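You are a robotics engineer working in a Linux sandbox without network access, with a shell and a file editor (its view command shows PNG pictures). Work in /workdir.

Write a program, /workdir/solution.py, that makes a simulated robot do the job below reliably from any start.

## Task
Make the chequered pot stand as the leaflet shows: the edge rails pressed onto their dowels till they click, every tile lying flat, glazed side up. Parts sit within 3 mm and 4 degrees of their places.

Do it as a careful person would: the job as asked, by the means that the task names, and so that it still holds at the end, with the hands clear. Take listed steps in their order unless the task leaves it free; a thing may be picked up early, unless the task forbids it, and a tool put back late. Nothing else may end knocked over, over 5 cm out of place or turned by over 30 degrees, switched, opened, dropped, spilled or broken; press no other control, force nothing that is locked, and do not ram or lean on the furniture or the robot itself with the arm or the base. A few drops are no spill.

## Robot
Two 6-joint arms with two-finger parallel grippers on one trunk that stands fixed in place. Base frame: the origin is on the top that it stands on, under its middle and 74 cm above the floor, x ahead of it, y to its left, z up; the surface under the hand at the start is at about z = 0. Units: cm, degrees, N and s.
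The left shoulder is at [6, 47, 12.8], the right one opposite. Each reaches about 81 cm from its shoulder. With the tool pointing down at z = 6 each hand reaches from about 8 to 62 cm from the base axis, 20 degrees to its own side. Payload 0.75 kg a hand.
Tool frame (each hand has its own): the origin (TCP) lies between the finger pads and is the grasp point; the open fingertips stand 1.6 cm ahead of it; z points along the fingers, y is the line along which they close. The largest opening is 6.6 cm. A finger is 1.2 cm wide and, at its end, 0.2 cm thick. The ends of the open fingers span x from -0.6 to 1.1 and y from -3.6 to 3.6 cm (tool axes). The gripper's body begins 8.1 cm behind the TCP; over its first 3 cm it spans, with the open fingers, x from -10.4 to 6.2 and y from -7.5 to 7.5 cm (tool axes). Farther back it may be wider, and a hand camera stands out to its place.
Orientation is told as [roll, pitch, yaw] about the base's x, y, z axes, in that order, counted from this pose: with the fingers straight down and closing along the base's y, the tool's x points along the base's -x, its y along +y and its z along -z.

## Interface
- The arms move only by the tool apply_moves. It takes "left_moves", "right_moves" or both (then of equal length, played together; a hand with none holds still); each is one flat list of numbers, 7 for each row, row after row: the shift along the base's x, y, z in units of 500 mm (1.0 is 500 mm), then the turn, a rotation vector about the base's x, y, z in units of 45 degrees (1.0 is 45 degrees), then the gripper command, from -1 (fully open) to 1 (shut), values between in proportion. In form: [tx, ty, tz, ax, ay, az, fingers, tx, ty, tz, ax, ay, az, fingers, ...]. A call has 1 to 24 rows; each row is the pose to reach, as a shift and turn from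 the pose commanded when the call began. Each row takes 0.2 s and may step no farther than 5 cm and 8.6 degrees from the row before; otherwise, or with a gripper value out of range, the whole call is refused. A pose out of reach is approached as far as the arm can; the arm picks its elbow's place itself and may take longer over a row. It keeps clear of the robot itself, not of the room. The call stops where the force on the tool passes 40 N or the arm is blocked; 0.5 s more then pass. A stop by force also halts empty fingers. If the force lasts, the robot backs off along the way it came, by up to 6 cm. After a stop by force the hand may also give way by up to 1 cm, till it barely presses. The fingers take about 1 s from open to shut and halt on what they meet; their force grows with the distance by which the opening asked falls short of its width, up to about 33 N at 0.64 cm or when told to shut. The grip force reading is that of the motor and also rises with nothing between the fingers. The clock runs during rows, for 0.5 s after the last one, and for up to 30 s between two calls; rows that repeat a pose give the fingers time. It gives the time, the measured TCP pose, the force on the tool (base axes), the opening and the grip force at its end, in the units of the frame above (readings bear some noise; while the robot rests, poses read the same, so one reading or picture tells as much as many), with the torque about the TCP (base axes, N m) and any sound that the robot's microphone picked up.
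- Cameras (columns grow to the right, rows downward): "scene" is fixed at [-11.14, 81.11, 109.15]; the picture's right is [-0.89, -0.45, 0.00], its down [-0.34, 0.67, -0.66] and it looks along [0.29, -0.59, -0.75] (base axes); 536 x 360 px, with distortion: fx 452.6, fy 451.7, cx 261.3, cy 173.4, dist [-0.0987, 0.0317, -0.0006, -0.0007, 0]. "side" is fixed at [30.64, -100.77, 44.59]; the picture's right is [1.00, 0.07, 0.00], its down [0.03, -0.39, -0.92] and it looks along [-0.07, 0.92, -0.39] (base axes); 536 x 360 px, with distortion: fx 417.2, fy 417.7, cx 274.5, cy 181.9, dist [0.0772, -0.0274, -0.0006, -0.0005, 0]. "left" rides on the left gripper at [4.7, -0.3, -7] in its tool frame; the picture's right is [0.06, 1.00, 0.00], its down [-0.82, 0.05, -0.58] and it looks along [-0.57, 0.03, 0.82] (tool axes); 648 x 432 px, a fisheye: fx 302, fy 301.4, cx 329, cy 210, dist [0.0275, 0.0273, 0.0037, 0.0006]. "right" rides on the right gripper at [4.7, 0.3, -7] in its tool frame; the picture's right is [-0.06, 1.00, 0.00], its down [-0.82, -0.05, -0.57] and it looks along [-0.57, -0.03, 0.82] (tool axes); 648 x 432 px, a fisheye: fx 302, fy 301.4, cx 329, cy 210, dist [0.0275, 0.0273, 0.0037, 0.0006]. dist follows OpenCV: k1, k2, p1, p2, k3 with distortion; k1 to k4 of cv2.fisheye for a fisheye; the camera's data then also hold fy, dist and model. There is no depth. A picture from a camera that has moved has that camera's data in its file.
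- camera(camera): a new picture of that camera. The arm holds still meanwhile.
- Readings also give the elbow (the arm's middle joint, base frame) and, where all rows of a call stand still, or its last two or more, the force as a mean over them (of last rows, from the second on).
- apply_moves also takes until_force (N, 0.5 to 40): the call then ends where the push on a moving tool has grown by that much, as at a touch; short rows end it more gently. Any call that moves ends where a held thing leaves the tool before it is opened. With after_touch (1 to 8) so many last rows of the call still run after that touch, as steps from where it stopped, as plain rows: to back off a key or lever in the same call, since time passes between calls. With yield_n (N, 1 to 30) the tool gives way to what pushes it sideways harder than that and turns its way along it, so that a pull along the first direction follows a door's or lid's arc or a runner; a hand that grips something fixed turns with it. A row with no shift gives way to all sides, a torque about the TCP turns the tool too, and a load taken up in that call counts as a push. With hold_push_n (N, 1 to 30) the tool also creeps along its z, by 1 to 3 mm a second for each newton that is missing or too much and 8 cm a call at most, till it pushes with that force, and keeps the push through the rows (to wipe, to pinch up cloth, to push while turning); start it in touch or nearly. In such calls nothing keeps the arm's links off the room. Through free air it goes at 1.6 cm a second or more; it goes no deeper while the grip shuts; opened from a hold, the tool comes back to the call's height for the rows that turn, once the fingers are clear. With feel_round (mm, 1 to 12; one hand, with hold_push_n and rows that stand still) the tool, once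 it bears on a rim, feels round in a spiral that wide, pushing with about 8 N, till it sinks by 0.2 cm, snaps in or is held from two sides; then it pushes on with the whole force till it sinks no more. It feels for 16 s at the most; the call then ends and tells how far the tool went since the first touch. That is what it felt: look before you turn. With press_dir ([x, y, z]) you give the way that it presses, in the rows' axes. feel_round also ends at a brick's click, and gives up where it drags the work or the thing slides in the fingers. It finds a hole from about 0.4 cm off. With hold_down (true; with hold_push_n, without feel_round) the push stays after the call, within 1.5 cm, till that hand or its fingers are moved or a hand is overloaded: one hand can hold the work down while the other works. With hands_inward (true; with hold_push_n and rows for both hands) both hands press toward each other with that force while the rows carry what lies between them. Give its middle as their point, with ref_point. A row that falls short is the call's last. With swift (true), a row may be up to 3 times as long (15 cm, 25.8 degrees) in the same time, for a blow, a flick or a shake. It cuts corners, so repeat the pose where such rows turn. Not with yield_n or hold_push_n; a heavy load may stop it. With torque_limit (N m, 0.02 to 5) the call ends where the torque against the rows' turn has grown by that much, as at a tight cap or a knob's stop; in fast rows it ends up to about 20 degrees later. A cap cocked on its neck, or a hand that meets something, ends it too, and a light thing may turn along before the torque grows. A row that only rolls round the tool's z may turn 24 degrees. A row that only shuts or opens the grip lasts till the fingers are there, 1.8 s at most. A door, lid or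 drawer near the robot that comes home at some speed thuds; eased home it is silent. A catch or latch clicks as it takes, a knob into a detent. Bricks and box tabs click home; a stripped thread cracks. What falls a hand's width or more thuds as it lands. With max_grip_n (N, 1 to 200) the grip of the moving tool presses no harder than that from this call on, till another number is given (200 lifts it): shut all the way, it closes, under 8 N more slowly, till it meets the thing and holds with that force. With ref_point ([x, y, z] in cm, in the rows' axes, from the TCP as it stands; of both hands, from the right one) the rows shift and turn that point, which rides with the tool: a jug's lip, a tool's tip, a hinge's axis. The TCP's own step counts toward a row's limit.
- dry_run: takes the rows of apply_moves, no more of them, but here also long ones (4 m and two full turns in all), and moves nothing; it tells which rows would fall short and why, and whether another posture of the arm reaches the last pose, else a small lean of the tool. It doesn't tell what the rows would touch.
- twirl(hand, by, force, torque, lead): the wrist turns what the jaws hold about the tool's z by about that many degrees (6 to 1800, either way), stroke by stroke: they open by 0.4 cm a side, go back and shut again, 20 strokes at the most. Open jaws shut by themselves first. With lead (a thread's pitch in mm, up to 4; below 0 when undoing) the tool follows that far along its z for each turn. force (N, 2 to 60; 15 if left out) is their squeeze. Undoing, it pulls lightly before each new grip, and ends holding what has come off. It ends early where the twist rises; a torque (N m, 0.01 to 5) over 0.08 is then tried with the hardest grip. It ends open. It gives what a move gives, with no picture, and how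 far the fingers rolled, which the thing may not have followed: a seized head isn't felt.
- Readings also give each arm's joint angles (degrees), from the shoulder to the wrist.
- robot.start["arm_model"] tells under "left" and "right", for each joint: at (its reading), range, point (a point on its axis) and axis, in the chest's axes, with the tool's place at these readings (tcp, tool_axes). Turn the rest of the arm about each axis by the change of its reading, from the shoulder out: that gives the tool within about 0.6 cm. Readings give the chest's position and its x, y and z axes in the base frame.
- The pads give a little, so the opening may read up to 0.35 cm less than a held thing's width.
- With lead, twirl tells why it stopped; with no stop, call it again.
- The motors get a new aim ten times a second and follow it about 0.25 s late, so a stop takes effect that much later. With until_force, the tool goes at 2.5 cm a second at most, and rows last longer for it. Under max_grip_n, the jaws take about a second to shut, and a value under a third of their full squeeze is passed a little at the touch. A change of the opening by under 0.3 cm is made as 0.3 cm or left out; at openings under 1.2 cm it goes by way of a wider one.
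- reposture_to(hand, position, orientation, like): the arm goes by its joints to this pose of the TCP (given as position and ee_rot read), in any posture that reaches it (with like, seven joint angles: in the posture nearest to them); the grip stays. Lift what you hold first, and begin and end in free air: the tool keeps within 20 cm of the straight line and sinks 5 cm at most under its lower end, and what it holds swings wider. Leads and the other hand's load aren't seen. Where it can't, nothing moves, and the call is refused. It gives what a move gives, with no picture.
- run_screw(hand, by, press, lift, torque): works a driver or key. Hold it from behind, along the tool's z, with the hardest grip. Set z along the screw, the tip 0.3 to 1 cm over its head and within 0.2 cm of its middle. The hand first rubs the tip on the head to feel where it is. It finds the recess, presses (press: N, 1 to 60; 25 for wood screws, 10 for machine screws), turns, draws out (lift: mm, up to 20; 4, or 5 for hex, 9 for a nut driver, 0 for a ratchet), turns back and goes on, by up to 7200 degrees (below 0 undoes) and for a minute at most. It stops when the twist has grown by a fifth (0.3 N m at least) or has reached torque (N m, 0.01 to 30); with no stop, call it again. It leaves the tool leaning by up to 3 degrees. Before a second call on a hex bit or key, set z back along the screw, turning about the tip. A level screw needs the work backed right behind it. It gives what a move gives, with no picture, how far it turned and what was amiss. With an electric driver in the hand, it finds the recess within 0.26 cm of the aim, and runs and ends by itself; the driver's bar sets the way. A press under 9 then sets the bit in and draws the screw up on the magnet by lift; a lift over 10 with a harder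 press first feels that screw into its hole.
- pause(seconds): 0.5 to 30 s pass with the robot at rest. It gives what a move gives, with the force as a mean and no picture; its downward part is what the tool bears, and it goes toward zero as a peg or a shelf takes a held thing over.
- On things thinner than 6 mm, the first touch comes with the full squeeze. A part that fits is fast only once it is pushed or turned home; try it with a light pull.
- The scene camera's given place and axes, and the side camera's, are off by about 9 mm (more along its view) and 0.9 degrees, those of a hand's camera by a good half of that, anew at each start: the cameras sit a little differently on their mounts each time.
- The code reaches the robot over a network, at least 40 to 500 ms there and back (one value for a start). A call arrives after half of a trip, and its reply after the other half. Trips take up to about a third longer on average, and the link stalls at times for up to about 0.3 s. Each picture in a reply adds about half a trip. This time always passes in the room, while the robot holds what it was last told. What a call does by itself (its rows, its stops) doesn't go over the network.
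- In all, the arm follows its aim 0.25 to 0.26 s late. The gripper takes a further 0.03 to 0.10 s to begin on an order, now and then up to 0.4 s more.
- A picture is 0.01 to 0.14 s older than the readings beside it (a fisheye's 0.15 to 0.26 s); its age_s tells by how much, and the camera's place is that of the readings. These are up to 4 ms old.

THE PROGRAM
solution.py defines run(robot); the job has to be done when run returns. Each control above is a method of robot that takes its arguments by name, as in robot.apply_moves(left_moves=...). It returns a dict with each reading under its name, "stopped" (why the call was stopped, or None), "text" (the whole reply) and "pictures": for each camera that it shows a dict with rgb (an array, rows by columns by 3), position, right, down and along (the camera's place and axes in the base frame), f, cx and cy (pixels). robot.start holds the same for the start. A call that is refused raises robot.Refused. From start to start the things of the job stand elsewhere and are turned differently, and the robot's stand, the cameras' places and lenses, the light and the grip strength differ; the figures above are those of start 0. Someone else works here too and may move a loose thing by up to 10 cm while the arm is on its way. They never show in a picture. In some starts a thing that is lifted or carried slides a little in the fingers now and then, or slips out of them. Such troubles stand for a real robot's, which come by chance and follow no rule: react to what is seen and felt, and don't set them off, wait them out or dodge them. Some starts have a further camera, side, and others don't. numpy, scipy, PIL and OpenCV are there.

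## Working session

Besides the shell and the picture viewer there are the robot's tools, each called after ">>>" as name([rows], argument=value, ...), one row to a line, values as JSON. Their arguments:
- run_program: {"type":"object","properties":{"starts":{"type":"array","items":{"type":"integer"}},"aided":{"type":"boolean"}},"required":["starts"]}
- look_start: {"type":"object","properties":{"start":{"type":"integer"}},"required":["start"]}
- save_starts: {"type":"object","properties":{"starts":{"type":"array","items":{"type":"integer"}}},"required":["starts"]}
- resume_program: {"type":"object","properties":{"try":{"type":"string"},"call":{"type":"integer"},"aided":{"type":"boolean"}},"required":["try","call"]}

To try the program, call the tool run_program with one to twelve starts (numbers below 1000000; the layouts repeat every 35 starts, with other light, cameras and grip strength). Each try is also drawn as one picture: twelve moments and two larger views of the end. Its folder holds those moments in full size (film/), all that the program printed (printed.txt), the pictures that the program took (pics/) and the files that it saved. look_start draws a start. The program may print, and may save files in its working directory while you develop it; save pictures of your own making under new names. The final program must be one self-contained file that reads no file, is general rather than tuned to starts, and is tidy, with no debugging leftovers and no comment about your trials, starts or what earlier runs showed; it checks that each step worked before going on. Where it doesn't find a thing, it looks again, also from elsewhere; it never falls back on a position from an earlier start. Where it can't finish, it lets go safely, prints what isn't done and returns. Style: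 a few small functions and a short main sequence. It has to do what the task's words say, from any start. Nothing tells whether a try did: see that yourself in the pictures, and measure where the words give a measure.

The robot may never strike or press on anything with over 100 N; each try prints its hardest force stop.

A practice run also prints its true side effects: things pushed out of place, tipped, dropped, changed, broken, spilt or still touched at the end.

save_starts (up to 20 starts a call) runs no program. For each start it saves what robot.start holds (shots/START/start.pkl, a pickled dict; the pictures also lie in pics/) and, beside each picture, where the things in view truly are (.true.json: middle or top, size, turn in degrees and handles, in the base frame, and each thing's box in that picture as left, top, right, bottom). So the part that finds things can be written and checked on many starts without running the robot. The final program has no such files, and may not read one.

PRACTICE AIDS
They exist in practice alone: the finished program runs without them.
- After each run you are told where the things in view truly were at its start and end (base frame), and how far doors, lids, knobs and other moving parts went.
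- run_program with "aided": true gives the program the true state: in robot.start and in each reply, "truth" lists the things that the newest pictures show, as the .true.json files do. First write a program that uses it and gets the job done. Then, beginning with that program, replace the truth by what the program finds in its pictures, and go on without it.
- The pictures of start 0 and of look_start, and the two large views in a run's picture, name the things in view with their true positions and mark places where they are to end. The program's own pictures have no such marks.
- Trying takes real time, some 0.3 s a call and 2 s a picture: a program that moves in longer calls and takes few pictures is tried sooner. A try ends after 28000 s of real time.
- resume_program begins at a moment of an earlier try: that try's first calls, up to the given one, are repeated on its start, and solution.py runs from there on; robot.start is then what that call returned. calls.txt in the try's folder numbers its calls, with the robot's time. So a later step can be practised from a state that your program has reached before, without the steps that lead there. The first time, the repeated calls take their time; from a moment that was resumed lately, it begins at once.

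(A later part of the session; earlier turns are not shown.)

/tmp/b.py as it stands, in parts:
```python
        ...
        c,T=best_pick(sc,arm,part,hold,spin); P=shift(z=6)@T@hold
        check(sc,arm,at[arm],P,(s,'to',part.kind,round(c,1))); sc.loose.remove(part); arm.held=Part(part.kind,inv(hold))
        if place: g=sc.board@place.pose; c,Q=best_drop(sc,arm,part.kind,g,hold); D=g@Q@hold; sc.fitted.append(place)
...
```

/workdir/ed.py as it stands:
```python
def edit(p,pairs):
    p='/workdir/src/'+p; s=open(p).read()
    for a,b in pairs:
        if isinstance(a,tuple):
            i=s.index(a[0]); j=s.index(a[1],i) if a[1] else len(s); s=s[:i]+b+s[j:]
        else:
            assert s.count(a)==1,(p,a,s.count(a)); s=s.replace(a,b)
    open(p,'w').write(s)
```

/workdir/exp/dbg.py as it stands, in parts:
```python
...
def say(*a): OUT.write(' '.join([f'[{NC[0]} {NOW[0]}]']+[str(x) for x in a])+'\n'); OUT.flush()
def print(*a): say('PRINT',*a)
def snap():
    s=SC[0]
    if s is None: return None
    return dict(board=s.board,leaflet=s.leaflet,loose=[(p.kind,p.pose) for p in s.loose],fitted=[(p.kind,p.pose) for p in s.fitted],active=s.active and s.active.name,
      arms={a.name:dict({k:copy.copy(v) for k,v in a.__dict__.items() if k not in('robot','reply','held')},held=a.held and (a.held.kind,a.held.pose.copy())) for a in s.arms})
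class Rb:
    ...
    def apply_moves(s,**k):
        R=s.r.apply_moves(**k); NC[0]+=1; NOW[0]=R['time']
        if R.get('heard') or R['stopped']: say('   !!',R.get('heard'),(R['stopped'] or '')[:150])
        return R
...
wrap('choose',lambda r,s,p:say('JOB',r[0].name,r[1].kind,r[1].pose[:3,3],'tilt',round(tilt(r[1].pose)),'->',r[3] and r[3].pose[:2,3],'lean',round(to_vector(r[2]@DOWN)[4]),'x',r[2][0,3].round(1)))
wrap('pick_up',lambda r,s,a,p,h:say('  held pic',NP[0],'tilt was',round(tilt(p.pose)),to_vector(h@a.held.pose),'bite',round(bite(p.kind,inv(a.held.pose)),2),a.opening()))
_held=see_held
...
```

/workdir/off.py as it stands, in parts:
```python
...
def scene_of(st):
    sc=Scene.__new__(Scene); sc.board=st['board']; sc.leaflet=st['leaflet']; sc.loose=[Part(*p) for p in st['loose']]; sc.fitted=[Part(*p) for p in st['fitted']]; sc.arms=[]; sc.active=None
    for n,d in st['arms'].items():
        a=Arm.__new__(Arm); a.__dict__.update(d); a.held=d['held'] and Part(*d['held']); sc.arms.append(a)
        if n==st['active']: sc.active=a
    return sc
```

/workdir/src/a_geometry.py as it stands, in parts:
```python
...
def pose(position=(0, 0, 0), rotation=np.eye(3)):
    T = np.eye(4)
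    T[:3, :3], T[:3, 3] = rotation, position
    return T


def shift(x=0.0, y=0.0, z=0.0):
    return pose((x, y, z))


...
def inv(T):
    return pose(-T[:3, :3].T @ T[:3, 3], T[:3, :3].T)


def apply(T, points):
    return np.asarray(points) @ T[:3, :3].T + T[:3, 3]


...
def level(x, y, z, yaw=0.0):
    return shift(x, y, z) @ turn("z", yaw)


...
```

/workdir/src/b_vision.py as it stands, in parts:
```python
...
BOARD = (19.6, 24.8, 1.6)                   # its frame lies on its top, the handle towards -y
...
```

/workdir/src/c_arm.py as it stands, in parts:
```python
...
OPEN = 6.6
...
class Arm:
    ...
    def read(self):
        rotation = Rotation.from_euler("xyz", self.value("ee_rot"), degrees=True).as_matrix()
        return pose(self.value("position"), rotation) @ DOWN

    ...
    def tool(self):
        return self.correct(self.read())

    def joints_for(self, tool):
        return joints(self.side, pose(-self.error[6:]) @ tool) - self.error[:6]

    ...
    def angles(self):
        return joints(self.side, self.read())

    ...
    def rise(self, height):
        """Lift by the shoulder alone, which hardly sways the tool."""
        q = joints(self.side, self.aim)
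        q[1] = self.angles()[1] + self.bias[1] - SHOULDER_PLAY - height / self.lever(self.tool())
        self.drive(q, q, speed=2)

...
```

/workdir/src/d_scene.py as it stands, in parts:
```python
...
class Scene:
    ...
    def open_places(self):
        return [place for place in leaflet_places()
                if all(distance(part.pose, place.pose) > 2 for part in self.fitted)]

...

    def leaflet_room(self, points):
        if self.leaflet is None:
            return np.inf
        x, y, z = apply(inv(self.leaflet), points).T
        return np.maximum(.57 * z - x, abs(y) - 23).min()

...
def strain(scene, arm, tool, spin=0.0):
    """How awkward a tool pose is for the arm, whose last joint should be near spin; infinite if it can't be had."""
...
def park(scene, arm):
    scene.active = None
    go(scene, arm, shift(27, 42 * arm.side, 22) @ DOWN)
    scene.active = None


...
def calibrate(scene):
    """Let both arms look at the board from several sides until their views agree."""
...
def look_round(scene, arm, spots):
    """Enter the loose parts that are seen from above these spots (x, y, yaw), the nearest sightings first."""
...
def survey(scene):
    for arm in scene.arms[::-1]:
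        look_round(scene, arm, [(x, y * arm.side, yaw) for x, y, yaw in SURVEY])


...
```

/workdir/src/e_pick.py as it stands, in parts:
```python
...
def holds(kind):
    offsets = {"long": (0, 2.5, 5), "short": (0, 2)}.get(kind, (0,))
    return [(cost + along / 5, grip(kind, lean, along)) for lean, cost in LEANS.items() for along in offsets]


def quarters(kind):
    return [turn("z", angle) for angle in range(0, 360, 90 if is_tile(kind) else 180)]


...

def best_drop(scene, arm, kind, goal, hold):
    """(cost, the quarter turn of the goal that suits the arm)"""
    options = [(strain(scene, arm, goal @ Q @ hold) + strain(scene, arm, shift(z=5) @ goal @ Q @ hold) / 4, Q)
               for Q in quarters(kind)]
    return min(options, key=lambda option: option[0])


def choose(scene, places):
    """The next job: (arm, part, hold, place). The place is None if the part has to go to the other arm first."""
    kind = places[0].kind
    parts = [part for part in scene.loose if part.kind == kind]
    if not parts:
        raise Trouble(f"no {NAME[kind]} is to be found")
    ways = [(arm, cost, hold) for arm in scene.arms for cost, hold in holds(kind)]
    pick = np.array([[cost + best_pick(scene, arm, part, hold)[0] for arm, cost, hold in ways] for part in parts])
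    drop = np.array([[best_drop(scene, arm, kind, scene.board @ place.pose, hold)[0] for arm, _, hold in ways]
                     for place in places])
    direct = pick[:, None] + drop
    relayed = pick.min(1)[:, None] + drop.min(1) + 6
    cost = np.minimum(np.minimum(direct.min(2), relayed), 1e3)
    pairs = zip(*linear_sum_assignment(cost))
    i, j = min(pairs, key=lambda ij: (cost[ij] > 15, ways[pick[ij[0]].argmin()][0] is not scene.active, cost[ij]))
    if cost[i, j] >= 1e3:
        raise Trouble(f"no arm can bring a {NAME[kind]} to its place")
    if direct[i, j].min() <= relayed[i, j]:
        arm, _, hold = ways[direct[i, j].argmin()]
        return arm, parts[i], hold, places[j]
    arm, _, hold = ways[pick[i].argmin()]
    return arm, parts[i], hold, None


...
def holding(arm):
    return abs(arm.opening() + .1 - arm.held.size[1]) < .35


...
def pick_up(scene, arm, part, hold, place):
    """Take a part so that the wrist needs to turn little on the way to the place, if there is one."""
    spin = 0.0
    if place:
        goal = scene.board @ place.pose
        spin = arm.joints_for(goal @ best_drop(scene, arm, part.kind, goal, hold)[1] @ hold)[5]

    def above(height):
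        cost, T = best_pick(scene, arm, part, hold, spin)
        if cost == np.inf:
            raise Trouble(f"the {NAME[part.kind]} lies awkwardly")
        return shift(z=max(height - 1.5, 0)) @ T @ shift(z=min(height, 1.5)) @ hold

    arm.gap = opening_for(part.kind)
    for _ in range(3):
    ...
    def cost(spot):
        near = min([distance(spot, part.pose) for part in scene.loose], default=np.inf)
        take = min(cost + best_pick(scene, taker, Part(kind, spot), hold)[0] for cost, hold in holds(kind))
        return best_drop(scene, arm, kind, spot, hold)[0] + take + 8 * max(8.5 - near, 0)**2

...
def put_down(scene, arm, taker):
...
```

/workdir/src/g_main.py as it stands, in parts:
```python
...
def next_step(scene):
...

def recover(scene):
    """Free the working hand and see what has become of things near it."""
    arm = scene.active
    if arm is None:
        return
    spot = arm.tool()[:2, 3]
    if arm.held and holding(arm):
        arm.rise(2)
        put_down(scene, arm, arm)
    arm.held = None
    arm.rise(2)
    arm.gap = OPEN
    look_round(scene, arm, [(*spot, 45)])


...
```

```bash
cd /workdir; python3 - <<'E'
from ed import edit
edit('e_pick.py',[(('def best_drop','def choose'),'''def best_drop(scene, arm, kind, goal, hold):
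    """(cost, the quarter turn of the goal that suits the arm)"""
    spin = arm.angles()[5] if arm.held else 0.0
    options = [(strain(scene, arm, goal @ Q @ hold, spin) + strain(scene, arm, shift(z=5) @ goal @ Q @ hold, spin) / 4, Q)
               for Q in quarters(kind)]
    return min(options, key=lambda option: option[0])


''')])
E
sed -i 's/sc.loose.remove(part); arm.held=Part(part.kind,inv(hold))/sc.loose.remove(part); arm.held=Part(part.kind,inv(hold)); arm.angles=lambda q=arm.joints_for(P):q/' /tmp/b.py; cat >> /tmp/b.py <<'E'
print([w[4] for w in worst if len(w[4])>4 and abs(w[4][4])>120][:12])
E
cp /tmp/b.py exp/plancheck.py; python3 /tmp/b.py | tail -12
```

```text
[27.5  0.4 26.   7.1] (33, 'to', 'blue', np.float64(1.5))
[25.9  1.5 11.   7.7] (6, 'to', 'blue', np.float64(0.2))
[36.3  1.7 13.   7.3] (28, 'to', 'blue', np.float64(0.0))
[32.8  1.9 10.   8.3] (9, 'carry', 'green', np.float64(0.0), 4)
[31.4  2.  27.   6.9] (24, 'to', 'green', np.float64(0.5))
[38.8  2.  17.   6.2] (10, 'carry', 'green', np.float64(0.2), -66)
[21.   8.6 16.  10.3] (33, 'to', 'blue', np.float64(0.5))
[13.4  9.6 21.  10.1] (33, 'park')
[34.5  9.6 19.  10.1] (2, 'park')
[np.float64(1.9), np.float64(1.9), np.float64(1.9), np.float64(1.9), np.float64(1.9), np.float64(1.9), np.float64(1.9), np.float64(1.9), np.float64(1.9), np.float64(2.7)]
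[194, 194, 194, 194, 194, 194, 194, 194, 194, 206]
[(1, 'carry', 'short', 0, 194), (4, 'carry', 'short', 0, 194), (7, 'carry', 'short', 0, 194), (12, 'carry', 'short', 0, 194), (13, 'carry', 'short', 0, 194), (14, 'carry', 'short', 0, 194), (18, 'carry', 'short', 0, 194), (19, 'carry', 'short', 0, 194), (20, 'carry', 'short', 0, 194), (21, 'carry', 'short', 0, 194), (22, 'carry', 'short', 0, 194), (25, 'carry', 'short', 0, 194)]
```

```bash
cd /workdir; python3 - <<'E'
from ed import edit
edit('e_pick.py',[('''    spin = 0.0
    if place:
        goal = scene.board @ place.pose
        spin = arm.joints_for(goal @ best_drop(scene, arm, part.kind, goal, hold)[1] @ hold)[5]
''','''    goal = scene.board @ (place.pose if place else level(0, 0, 1, 90))
    spin = arm.joints_for(goal @ best_drop(scene, arm, part.kind, goal, hold)[1] @ hold)[5]
'''),
('Take a part so that the wrist needs to turn little on the way to the place, if there is one.','Take a part so that the wrist needs to turn little on the way to the board.'),
('''    i, j = min(pairs, key=lambda ij: (cost[ij] > 15, ways[pick[ij[0]].argmin()][0] is not scene.active, cost[ij]))
''','''    i, j = min(pairs, key=lambda ij: (not scene.on_board(parts[ij[0]]), cost[ij] > 15,
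                                      ways[pick[ij[0]].argmin()][0] is not scene.active, cost[ij]))
''')])
edit('d_scene.py',[('''    def leaflet_room(''','''    def on_board(self, part):
        return (abs(apply(inv(self.board), part.pose[:3, 3])[:2]) < np.array(BOARD[:2]) / 2 + 1).all()

    def leaflet_room(''')])
edit('g_main.py',[(('def recover',None),'''def free_hand(scene):
    """Lift the working hand clear, and lay down what it still holds."""
    arm = scene.active
    if arm.held and not holding(arm):
        arm.held = None
    arm.rise(2)
    if arm.held:
        put_down(scene, arm, arm)
    arm.gap = OPEN


def recover(scene):
    """Free the hand and see what has become of things near it."""
    spot = scene.active.tool()[:2, 3]
    free_hand(scene)
    look_round(scene, scene.active, [(*spot, 45)])


def assemble(scene):
    setbacks, troubled = 0, False
    while scene.open_places():
        try:
            if troubled:
                recover(scene)
            troubled = False
            next_step(scene)
        except Trouble as trouble:
            setbacks, troubled = setbacks + 1, True
            if setbacks > 20:
                raise
            print(f"Setback: {trouble}.")


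def run(robot):
    scene = Scene(robot)
    for arm in scene.arms:
        park(scene, arm)
    calibrate(scene)
    survey(scene)
    assemble(scene)
    park(scene, scene.active)
''')])
s=open('/workdir/exp/dbg.py').read()
s=s.replace("""        if R.get('heard') or R['stopped']""","""        if R['time']>1700: raise RuntimeError('dev time cap')
        for k in R:
            if 'reach' in k: say('   !!',k,R[k])
        if R.get('heard') or R['stopped']""")
s=s.replace("def print(*a): say('PRINT',*a)","""NT=[0]
def print(*a):
    say('PRINT',*a); NT[0]+=1
    if NT[0]>8: raise RuntimeError('dev trouble cap')""")
s=s.replace("lambda r,s,a,p,h:say('  held pic'","lambda r,s,a,p,h,pl:say('  held pic'")
s=s.replace("def snap():","def snap():").replace("return dict(board=s.board,","return dict(begun=s.begun,board=s.board,")
open('/workdir/exp/dbg.py','w').write(s)
s=open('/workdir/off.py').read()
s=s.replace("sc=Scene.__new__(Scene); ","sc=Scene.__new__(Scene); sc.begun=st.get('begun',True); ")
open('/workdir/off.py','w').write(s)
E
sed -i 's/        if place: g=sc.board@place.pose; spin=/        g=sc.board@(place.pose if place else level(0,0,1,90)); spin=/' exp/plancheck.py; python3 exp/plancheck.py | tail -3; ./mk.sh exp/dbg.py
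```

```text
[np.float64(1.9), np.float64(1.9), np.float64(1.9), np.float64(1.9), np.float64(1.9), np.float64(1.9), np.float64(1.9), np.float64(1.9), np.float64(1.9), np.float64(2.7)]
[65, 65, 65, 65, 65, 78, 78, 78, 78, 206]
[(33, 'carry', 'short', 0, 206)]
1371 solution.py
```

>>> run_program(starts=[0,2,4], aided=true)

```text
start 0: the program ran to its end; ended at 1465 s after 852 calls; force stops 1, the hardest at 40 N; side effects: none; picture: runs/020_start0/film.png
truly, at the start (base frame, cm): blue tile middle [18.1, 33.3, 1.5], turned 0.0 degrees; green tile middle [32.5, 31.5, 1.8], turned -86.0 degrees; blue tile middle [15.3, -32.8, 0.6], turned -100.0 degrees; green tile middle [16.8, -9.9, 1.3], turned 13.0 degrees; blue tile middle [32.5, 23.5, 1.8], turned -88.0 degrees; green tile middle [35.0, -49.8, 1.8], turned 96.0 degrees; blue tile middle [35.1, -42.0, 1.8], turned 86.0 degrees; green tile middle [16.2, 5.1, 1.2], turned 52.0 degrees; blue tile middle [32.5, 15.5, 1.8], turned -91.0 degrees; green tile middle [32.5, -29.5, 1.8], turned -92.0 degrees; blue tile middle [8.0, -15.7, 0.6], turned 136.0 degrees; green tile middle [3.7, 14.6, 0.6], turned 101.0 degrees; long edge rail middle [41.5, 22.8, 1.8], turned -90.0 degrees; long edge rail middle [47.0, 22.8, 1.8], turned -90.0 degrees; short edge rail middle [41.5, -37.0, 1.8], turned 0.0 degrees; short edge rail middle [47.0, -37.0, 1.8], turned 0.0 degrees
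truly, at the end (base frame, cm): blue tile middle [42.5, 2.9, 3.4], turned 85.0 degrees; green tile middle [31.6, -1.4, 3.4], turned 175.0 degrees; blue tile middle [31.2, -6.6, 3.4], turned -95.0 degrees; green tile middle [36.4, -7.0, 3.4], turned -5.0 degrees; blue tile middle [36.9, -1.9, 3.4], turned 175.0 degrees; green tile middle [30.7, -11.8, 3.4], turned 175.0 degrees; blue tile middle [35.9, -12.2, 3.4], turned 85.0 degrees; green tile middle [41.1, -12.7, 3.4], turned -5.0 degrees; blue tile middle [32.2, 3.8, 3.4], turned -95.0 degrees; green tile middle [42.0, -2.3, 3.4], turned -5.0 degrees; blue tile middle [41.6, -7.5, 3.4], turned 85.0 degrees; green tile middle [37.3, 3.4, 3.4], turned 85.0 degrees; long edge rail middle [45.5, -5.2, 3.4], turned -95.0 degrees; long edge rail middle [27.7, -3.6, 3.5], turned -95.0 degrees; short edge rail middle [37.6, 7.0, 3.4], turned 85.0 degrees; short edge rail middle [35.6, -15.9, 3.4], turned 85.0 degrees

start 2: the program ran to its end; ended at 965 s after 503 calls; force stops 0; side effects: none; picture: runs/020_start2/film.png
truly, at the start (base frame, cm): blue tile middle [17.7, 12.3, 1.4], turned 106.0 degrees; green tile middle [33.2, 41.6, 1.6], turned -91.0 degrees; blue tile middle [17.3, -22.4, 1.4], turned 27.0 degrees; green tile middle [24.9, -35.2, 1.8], turned 167.0 degrees; blue tile middle [33.4, 29.3, 1.8], turned 75.0 degrees; green tile middle [33.6, -42.8, 1.8], turned 145.0 degrees; blue tile middle [32.5, -32.5, 1.8], turned -87.0 degrees; green tile middle [22.3, -13.6, 1.8], turned -140.0 degrees; blue tile middle [32.5, 20.5, 1.8], turned -91.0 degrees; green tile middle [32.5, -24.5, 1.8], turned -92.0 degrees; blue tile middle [12.0, -34.0, 0.6], turned -3.0 degrees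; green tile middle [9.4, 23.6, 0.6], turned -1.0 degrees; long edge rail middle [41.5, 27.8, 1.8], turned -90.0 degrees; long edge rail middle [47.0, 27.8, 1.8], turned -90.0 degrees; short edge rail middle [41.5, -32.0, 1.8], turned 0.0 degrees; short edge rail middle [47.0, -32.0, 1.8], turned 0.0 degrees
truly, at the end (base frame, cm): blue tile middle [31.6, 8.3, 3.4], turned 180.0 degrees; green tile middle [41.9, 3.0, 3.4], turned 179.0 degrees; blue tile middle [41.9, -2.2, 3.4], turned -90.0 degrees; green tile middle [31.5, -7.4, 3.4], turned 180.0 degrees; blue tile middle [36.7, 3.0, 3.4], turned 0.0 degrees; green tile middle [41.9, -7.4, 3.4], turned 180.0 degrees; blue tile middle [31.5, -2.2, 3.4], turned -90.0 degrees; green tile middle [31.5, 3.1, 3.4], turned -90.0 degrees; blue tile middle [42.0, 8.2, 3.4], turned -90.0 degrees; green tile middle [36.7, -2.2, 3.4], turned 0.0 degrees; blue tile middle [36.7, -7.4, 3.4], turned -90.0 degrees; green tile middle [36.8, 8.2, 3.4], turned 0.0 degrees; long edge rail middle [45.6, 0.4, 3.4], turned -90.0 degrees; long edge rail middle [27.8, 0.5, 3.4], turned -90.0 degrees; short edge rail middle [36.8, 11.9, 3.4], turned 90.0 degrees; short edge rail middle [36.7, -11.1, 3.4], turned 90.0 degrees

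start 4: the program ran to its end; ended at 939 s after 517 calls; force stops 0; side effects: none; picture: runs/020_start4/film.png
truly, at the start (base frame, cm): blue tile middle [21.1, 31.9, 1.8], turned -48.0 degrees; green tile middle [33.8, 47.0, 1.5], turned 14.0 degrees; blue tile middle [16.3, -26.1, 1.3], turned -34.0 degrees; green tile middle [24.2, -24.3, 1.8], turned 166.0 degrees; blue tile middle [31.9, 31.8, 1.8], turned -1.0 degrees; green tile middle [33.5, -38.5, 1.8], turned 160.0 degrees; blue tile middle [40.6, -39.9, 1.8], turned -95.0 degrees; green tile middle [21.1, 1.7, 1.8], turned -39.0 degrees; blue tile middle [31.5, 22.9, 1.8], turned 28.0 degrees; green tile middle [32.5, -19.5, 1.8], turned -92.0 degrees; blue tile middle [21.1, -40.5, 1.6], turned -63.0 degrees; green tile middle [11.1, 30.4, 0.6], turned -3.0 degrees; long edge rail middle [41.5, 32.8, 1.8], turned -90.0 degrees; long edge rail middle [47.0, 32.8, 1.8], turned -90.0 degrees; short edge rail middle [41.5, -27.0, 1.8], turned 0.0 degrees; short edge rail middle [47.0, -27.0, 1.8], turned 0.0 degrees
truly, at the end (base frame, cm): blue tile middle [41.6, 13.1, 3.4], turned -88.0 degrees; green tile middle [41.8, 7.9, 3.4], turned -89.0 degrees; blue tile middle [31.5, 2.4, 3.4], turned -178.0 degrees; green tile middle [31.6, -2.8, 3.4], turned -178.0 degrees; blue tile middle [36.5, 7.8, 3.4], turned 2.0 degrees; green tile middle [36.7, 2.6, 3.4], turned -88.0 degrees; blue tile middle [36.9, -2.7, 3.4], turned 2.0 degrees; green tile middle [31.3, 7.6, 3.4], turned 2.0 degrees; blue tile middle [31.1, 12.8, 3.4], turned 2.0 degrees; green tile middle [42.1, -2.5, 3.4], turned -89.0 degrees; blue tile middle [41.9, 2.7, 3.4], turned -178.0 degrees; green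 tile middle [36.4, 13.0, 3.4], turned 2.0 degrees; long edge rail middle [45.5, 5.4, 3.4], turned -88.0 degrees; long edge rail middle [27.7, 4.9, 3.4], turned -88.0 degrees; short edge rail middle [36.3, 16.6, 3.4], turned 92.0 degrees; short edge rail middle [37.0, -6.4, 3.4], turned 92.0 degrees
```

```bash
cd /workdir; cp solution.py exp/sol020.py; grep '^\[' runs/020_start0/out.txt | cut -c1-170
```

```text
[21 41.0] calib 0.43 8 [37.18 -5.19 -0.21] (array([ 0.37,  0.02,  0.06, -2.17, -0.24,  1.28, -0.14,  0.23,  0.12]), 0.92) (array([-0.91, -0.39, -0.03,  3.7 , -1.04, -0.38
[42 83.5] survey {'blue': 6, 'green': 6, 'long': 2, 'short': 2}
[42 83.5] JOB left long [47.37 22.64  1.86] tilt 0 -> [-8.9  0. ] lean 20 x 0.9
[52 104.9]   held pic 22 tilt was 1 [ 0.13 -0.   -0.05 -0.69  0.05  0.04] bite 0.63 1.71
[57 115.1]   held changed pic 24 [-0.14 -0.08  0.45  1.09  2.04  0.39]
[60 123.7]   lined [-0.06 -0.    0.01 -0.07  0.15 -0.  ]
[63 126.7]   sink True steps 3 depth 0.7 [-0.08  0.13 -0.5 ] [-2.7  3.9  4.6]
[69 131.9]   inspect pic 25 [ 0.13  0.06  0.01  0.01 -0.13 -0.02] truth long  [28.0, -4.9, 3.5] yaw -90.0 tilt 0
[76 141.9]    !! snap 
[77 143.5]   pressed [[-2.4, 10.7, 19.9]]
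[77 143.5] JOB left long [41.9  22.68  1.84] tilt 1 -> [8.9 0. ] lean 28 x 6.1
[86 157.7]   held pic 28 tilt was 0 [ 0.09 -0.02  0.15 -0.53  0.52  0.2 ] bite 0.78 1.68
[88 162.2]   held changed pic 29 [-0.    0.   -0.26 -0.27 -3.18 -0.11]
[93 173.7]   lined [-0.04 -0.04 -0.07  0.06 -0.01 -0.  ]
[105 185.3]   sink True steps 12 depth 0.7 [ 0.06 -0.01 -0.61] [ 2.7 -2.2  4.7]
[111 190.5]   inspect pic 31 [-0.18  0.02  0.68 -1.04  0.38  0.09] truth long  [46.0, -5.1, 3.5] yaw -91.0 tilt 0
[115 199.2]    !! snap 
[116 200.8]   pressed [[9.5, -6.4, 13.8]]
[116 200.8] JOB right short [ 47.   -37.35   1.69] tilt 0 -> [  0.  -11.5] lean 20 x 0.9
[126 221.7]   held pic 34 tilt was 1 [ 0.09 -0.    0.04  0.4  -0.14 -0.13] bite 0.73 1.71
[137 249.3]   lined [ 0.01 -0.02  0.    0.04  0.02 -0.07]
[142 254.3]   sink True steps 5 depth 0.7 [ 0.07  0.02 -0.66] [-4.1 -1.1  6.1]
[148 259.4]   inspect pic 37 [-0.03 -0.02  0.02  0.02  0.04 -0.22] truth short [36.9, -16.6, 3.5] yaw 89.0 tilt 0
[153 267.4]    !! snap 
[154 268.7]   pressed [[-4.3, -4.8, 12.5]]
[154 268.7] JOB right short [ 41.46 -37.24   1.84] tilt 0 -> [ 0.  11.5] lean 28 x 3.1
[163 284.1]   held pic 40 tilt was 0 [ 0.15 -0.03  0.01 -0.6   0.55  0.62] bite 0.67 1.68
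[166 290.4]   board pic 41 0.37 False
[174 315.1]   board pic 44 0.48 False
[182 339.7]   board pic 47 0.41 False
[190 364.2]   board pic 50 0.47 False
[198 388.5]   board pic 53 0.45 False
[206 412.8]   held changed pic 56 [ 0.05 -0.01 -0.3   0.34 -5.35  0.29]
[206 412.8]   board pic 56 0.48 False
[211 426.4] PRINT Setback: the short rail can't be lined up.
[220 442.2]  look_round right [36.  0. 45.] {'blue': 6, 'green': 6, 'long': 0, 'short': 1}
[220 442.2] JOB left short [42.22 -3.34  3.85] tilt 0 -> [ 0.  11.5] lean 20 x 2.9
[230 463.6]   held pic 62 tilt was 0 [-0.01  0.04  0.17 -0.31 -0.21 -0.38] bite 0.86 1.68
[233 474.2]   held changed pic 63 [-0.01 -0.04  0.18  0.25  1.29  0.42]
[233 474.2]   board pic 63 0.56 [ 0.05  0.07 -0.08  0.14  0.11  0.32]
[236 480.0]   board pic 64 0.53 False
[251 507.3] PRINT Setback: the board isn't to be seen.
[260 524.4]  look_round left [36. 24. 45.] {'blue': 6, 'green': 6, 'long': 0, 'short': 1}
[260 524.4] JOB left short [37.36 -3.17  3.85] tilt 0 -> [ 0.  11.5] lean 20 x 0.9
[269 539.3]   held pic 75 tilt was 1 [ 0.13  0.02  0.23 -0.45  0.78 -0.02] bite 0.91 1.71
[274 549.3]   held changed pic 77 [-0.15 -0.09  0.49  0.6   2.86  0.5 ]
[278 560.9]   lined [ 0.02  0.    0.07 -0.11 -0.06  0.12]
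[308 589.8]   sink False steps 30 depth 0.7 [ 0.35  0.07 -0.37] [ 7.4 -0.1 18.3]
[311 591.9]   held changed pic 78 [-0.03 -0.06  0.31  0.61  4.01  0.39]
[311 591.9]   board pic 78 0.89 [ 0.02 -0.27 -0.05  0.07 -0.25 -0.71]
[314 596.9]   held changed pic 79 [-0.48 -0.04  0.27  0.71  1.97 -0.49]
[320 614.9]   lined [ 0.13  0.07  0.49 -0.14 -0.41  0.24]
[344 638.4]    !! None stopped in row 2 (left hand): the force on the tool passed its limit at 40 N (the readings are from after the stop); the commanded pose is now the 
[344 638.4] PRINT Setback: stopped in row 2 (left hand): the force on the tool passed its limit at 40 N (the readings are from after the stop); the commanded pose is now 
[352 657.0]    !! pop 
[353 657.0]  look_round left [39.  6. 45.] {'blue': 6, 'green': 6, 'long': 0, 'short': 1}
[353 657.0] JOB left short [32.36 -3.36  3.85] tilt 0 -> [ 0.  11.5] lean 20 x 0.9
[362 672.4]   held pic 83 tilt was 1 [-0.02  0.    0.18 -0.25  0.32 -0.13] bite 0.85 1.71
[365 683.0]   board pic 84 0.74 [-0.22  0.18  0.04  0.27  0.4   0.93]
[368 689.3]   board pic 85 0.59 [-0.02 -0.    0.08  0.26  0.27  0.02]
[370 695.8]   lined [-0.01 -0.02 -0.02  0.04  0.06 -0.05]
[397 721.6]   sink False steps 27 depth 0.7 [-0.01  0.27 -0.37] [-4.4  1.9  4.3]
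[400 724.0]   held changed pic 86 [ 0.01 -0.    0.06  0.17  1.62  0.41]
[400 724.0]   board pic 86 0.55 [ 0.05  0.19  0.07  0.32  0.26 -0.66]
[403 729.5]   board pic 87 0.69 [0.03 0.06 0.07 0.31 0.32 0.01]
[405 736.0]   lined [-0.05  0.03 -0.06  0.13  0.22 -0.05]
[435 764.7]   sink False steps 30 depth 0.7 [-0.    0.41 -0.23] [-3.8  2.5  4.6]
[438 767.0]   held changed pic 88 [0.01 0.01 0.06 0.35 2.26 1.26]
[438 767.0]   board pic 88 0.66 [-0.03  0.04  0.06  0.42  0.23 -1.01]
[442 776.4]   lined [-0.02 -0.01  0.07 -0.04 -0.08 -0.04]
[472 805.1]   sink False steps 30 depth 0.7 [ 0.07  0.36 -0.22] [-6.4  2.9  5.8]
[475 807.4]   held changed pic 90 [ 0.04 -0.    0.04 -0.1   2.54 -0.1 ]
[475 807.4]   board pic 90 0.69 [-0.01  0.21  0.05  0.41  0.39 -1.11]
[480 819.5]   lined [-0.   -0.02  0.02  0.11 -0.08  0.15]
[508 846.4]   sink False steps 28 depth 0.7 [ 0.05  0.35 -0.2 ] [-5.1  0.3  6.1]
[509 847.7] PRINT Setback: the short rail doesn't go onto its dowels.
[519 870.8]  look_round left [38.  8. 45.] {'blue': 6, 'green': 6, 'long': 0, 'short': 1}
[519 870.8] JOB left short [32.18 -2.44  3.85] tilt 0 -> [ 0.  11.5] lean 10 x 0.6
[528 885.0]   held pic 95 tilt was 1 [ 0.19 -0.   -0.06 -0.58  0.05  0.05] bite 0.62 1.71
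[533 894.8]   held changed pic 97 [-0.05 -0.06  0.32  0.73  2.99  0.61]
[534 897.5]   lined [ 0.02  0.03  0.09  0.03 -0.24 -0.16]
[536 899.6]   sink True steps 2 depth 0.7 [-0.05  0.04 -0.43] [0.  1.  5.4]
[542 904.7]   inspect pic 98 [-0.04  0.04  0.01 -0.02 -0.91 -0.05] truth short [37.5, 7.1, 3.5] yaw 85.0 tilt 0
[548 914.0]    !! snap 
[549 915.6]   pressed [[1.2, -0.3, 19.2]]
[549 915.6] JOB left blue [32.87 15.38  1.63] tilt 1 -> [-5.2  7.8] lean 10 x 0.6
[558 929.0]   held pic 101 tilt was 0 [ 0.1   0.01  0.19  0.01 -0.22 -0.04] bite 0.8 4.69
[565 943.0]   lined [-0.    0.03 -0.06 -0.01  0.14 -0.05]
[566 944.0]   sink True steps 1 depth 0.15 [-0.09  0.02 -0.29] [-2.7  5.6  0.2]
[571 948.5]   inspect pic 104 [ 0.07 -0.08 -0.13  0.12  1.41 -0.15] truth blue  [32.0, 3.9, 3.4] yaw -95.0 tilt 0
[571 948.5] JOB left blue [32.87 23.42  1.83] tilt 3 -> [0.  2.6] lean 20 x 0.9
[585 979.4]   held pic 109 tilt was 1 [ 0.17  0.01  0.11 -0.01 -0.31 -0.07] bite 0.72 4.69
[592 996.3]   lined [ 0.02 -0.01  0.04 -0.07  0.07  0.05]
[593 997.3]   sink True steps 1 depth 0.21 [-0.05 -0.01 -0.19] [-1.   2.   2.6]
[598 1001.7]   inspect pic 112 [0.09 0.04 0.22 0.19 0.15 0.  ] truth blue  [36.8, -1.7, 3.4] yaw 176.0 tilt 0
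[598 1001.7] JOB left blue [18.64 33.08  1.62] tilt 22 -> [5.2 7.8] lean 20 x 0.9
[609 1023.8]   held pic 115 tilt was 20 [ 0.1   0.01  0.1   0.07 -1.24  0.16] bite 0.71 4.69
[619 1050.0]   lined [ 0.04  0.01  0.06  0.18 -0.19 -0.17]
[620 1050.9]   sink True steps 1 depth 0.22 [-0.14 -0.04 -0.32] [-2.4  3.1  0.6]
[625 1055.3]   inspect pic 118 [-0.06 -0.17  0.05  0.35 -1.39 -0.34] truth blue  [42.4, 3.0, 3.4] yaw 85.0 tilt 0
[625 1055.3] JOB right blue [ 35.12 -42.32   1.62] tilt 3 -> [ 0.  -7.8] lean 20 x 0.9
[635 1076.2]   held pic 121 tilt was 1 [ 0.09 -0.01 -0.06  0.11 -0.33 -0.  ] bite 0.54 4.69
[637 1080.7]   held changed pic 122 [ 0.03 -0.   -0.35  0.2  -4.04  0.05]
[637 1080.7]   board pic 122 0.69 [-0.05 -0.03  0.1  -0.41 -0.35 -0.4 ]
[642 1092.4]   lined [ 0.03 -0.01 -0.02 -0.    0.02  0.07]
[643 1093.4]   sink True steps 1 depth 0.33 [-0.04 -0.09 -0.36] [-3.7 -5.6  2.2]
[648 1097.9]   inspect pic 124 [-0.06  0.03  0.14 -0.91 -1.3   0.12] truth blue  [35.9, -12.0, 3.4] yaw 85.0 tilt 0
[648 1097.9] JOB right blue [ 15.23 -33.01   0.45] tilt 3 -> [-5.2 -2.6] lean 20 x 0.9
[657 1113.8]   held pic 127 tilt was 1 [ 0.06 -0.01  0.05 -0.91 -0.52  0.13] bite 0.65 4.69
[663 1126.7]   lined [-0.01 -0.04 -0.1  -0.22  0.07 -0.09]
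[664 1127.7]   sink True steps 1 depth 0.25 [-0.05 -0.01 -0.26] [1.5 2.2 2.8]
[669 1132.2]   inspect pic 130 [-0.   -0.02  0.14 -0.14  0.87 -0.15] truth blue  [31.2, -6.4, 3.4] yaw -95.0 tilt 0
[669 1132.2] JOB right blue [  8.14 -16.34  -0.19] tilt 11 -> [ 5.2 -2.6] lean 0 x 0.3
[690 1182.5]   held pic 137 tilt was 6 [ 0.08 -0.01  0.26 -4.97 -0.55 -0.07] bite 0.86 4.75
[696 1195.8]   lined [ 0.03  0.05  0.06  0.02 -0.22  0.13]
[698 1197.8]   sink True steps 2 depth 0.12 [-0.08  0.03 -0.33] [ 7.6 10.6 10.4]
[703 1202.3]   inspect pic 140 [-0.25  0.19 -0.07 -3.29  3.51  0.25] truth blue  [41.4, -7.3, 3.6] yaw 86.0 tilt 5
[714 1215.8]   inspect pic 141 [-0.05 -0.01 -0.03 -1.85 -0.3  -0.1 ] truth blue  [41.7, -7.3, 3.4] yaw 85.0 tilt 0
[714 1215.8] JOB right green [ 34.99 -50.65   1.66] tilt 10 -> [-5.2 -7.8] lean 20 x 0.9
[723 1231.6]   held pic 144 tilt was 1 [ 0.07 -0.    0.06  0.22 -0.32 -0.2 ] bite 0.66 4.69
[730 1248.1]   lined [ 0.02 -0.04 -0.02  0.1  -0.01  0.03]
[731 1249.0]   sink True steps 1 depth 0.27 [-0.02 -0.04 -0.24] [-0.3 -1.8  2. ]
[736 1254.0]   inspect pic 147 [ 0.02  0.01 -0.15  0.05  1.03 -0.13] truth green [30.8, -11.6, 3.4] yaw 175.0 tilt 0
[736 1254.0] JOB right green [ 16.94 -10.13   1.28] tilt 12 -> [ 0.  -2.6] lean 20 x 0.9
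[745 1269.2]   held pic 150 tilt was 14 [ 0.14 -0.01  0.13 -0.73 -0.27 -0.31] bite 0.73 4.7
[747 1273.1]   held changed pic 151 [-0.05  0.   -0.23  0.72  1.13  0.26]
[751 1281.0]   lined [-0.01 -0.04  0.    0.2   0.06 -0.01]
[752 1281.9]   sink True steps 1 depth 0.33 [-0.11 -0.02 -0.38] [-7.7 -9.7  1. ]
[757 1286.6]   inspect pic 153 [-0.06  0.06  0.12 -0.55  0.33  0.49] truth green [36.4, -6.9, 3.4] yaw -5.0 tilt 0
[757 1286.6] JOB right green [ 32.55 -29.72   1.68] tilt 2 -> [5.2 2.6] lean 20 x 0.9
[766 1302.4]   held pic 156 tilt was 1 [ 0.08 -0.   -0.04  0.19  0.06 -0.26] bite 0.56 4.69
[772 1315.2]   lined [ 0.02  0.03  0.03  0.19 -0.08  0.18]
[773 1316.1]   sink True steps 1 depth 0.33 [-0.03 -0.07 -0.34] [-0.3 -1.2  2.6]
[778 1321.3]   inspect pic 159 [-0.03 -0.01 -0.09 -0.98  0.62  0.43] truth green [42.0, -2.2, 3.4] yaw -5.0 tilt 0
[778 1321.3] JOB left green [32.91 31.45  1.78] tilt 5 -> [-5.2  2.6] lean 20 x 0.9
[789 1345.2]   held pic 162 tilt was 1 [ 0.18  0.01  0.05 -0.26 -0.1   0.08] bite 0.65 4.69
[796 1361.5]   lined [-0.03  0.05 -0.01 -0.06 -0.07 -0.02]
[798 1363.4]   sink True steps 2 depth 0.26 [-0.05  0.01 -0.21] [0.4 0.8 4. ]
[803 1367.9]   inspect pic 165 [ 0.08 -0.02 -0.03 -0.43 -1.38  0.08] truth green [31.6, -1.3, 3.4] yaw 175.0 tilt 0
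[803 1367.9] JOB right green [16.39  5.03  1.07] tilt 5 -> [ 5.2 -7.8] lean 10 x 0.6
[815 1394.9]   held pic 168 tilt was 12 [ 0.02 -0.01 -0.01  0.7  -0.29 -0.23] bite 0.59 4.69
[821 1407.6]   lined [-0.02  0.03 -0.05  0.02  0.13  0.15]
[822 1408.5]   sink True steps 1 depth 0.29 [-0.07 -0.   -0.22] [-0.6 -1.4  0.8]
[827 1413.1]   inspect pic 171 [-0.06 -0.01  0.06 -0.36  0.8   0.47] truth green [41.1, -12.6, 3.4] yaw -5.0 tilt 0
[827 1413.1] JOB left green [ 3.9  14.06  1.55] tilt 6 -> [0.  7.8] lean 20 x 0.9
[838 1436.8]   held pic 174 tilt was 0 [ 0.2   0.01  0.01  0.32 -0.02  0.06] bite 0.61 4.69
[840 1442.0]   held changed pic 175 [ 0.01 -0.02  0.03 -0.32  3.26  0.38]
[844 1451.1]   lined [ 0.01  0.04 -0.09  0.23  0.05 -0.04]
[845 1452.1]   sink True steps 1 depth 0.3 [-0.08  0.02 -0.27] [-2.5  4.4  0.1]
[850 1456.4]   inspect pic 177 [0.03 0.02 0.08 0.34 1.1  0.22] truth green [37.3, 3.4, 3.4] yaw 85.0 tilt 0
[852 1465.1] END cpu 38
```

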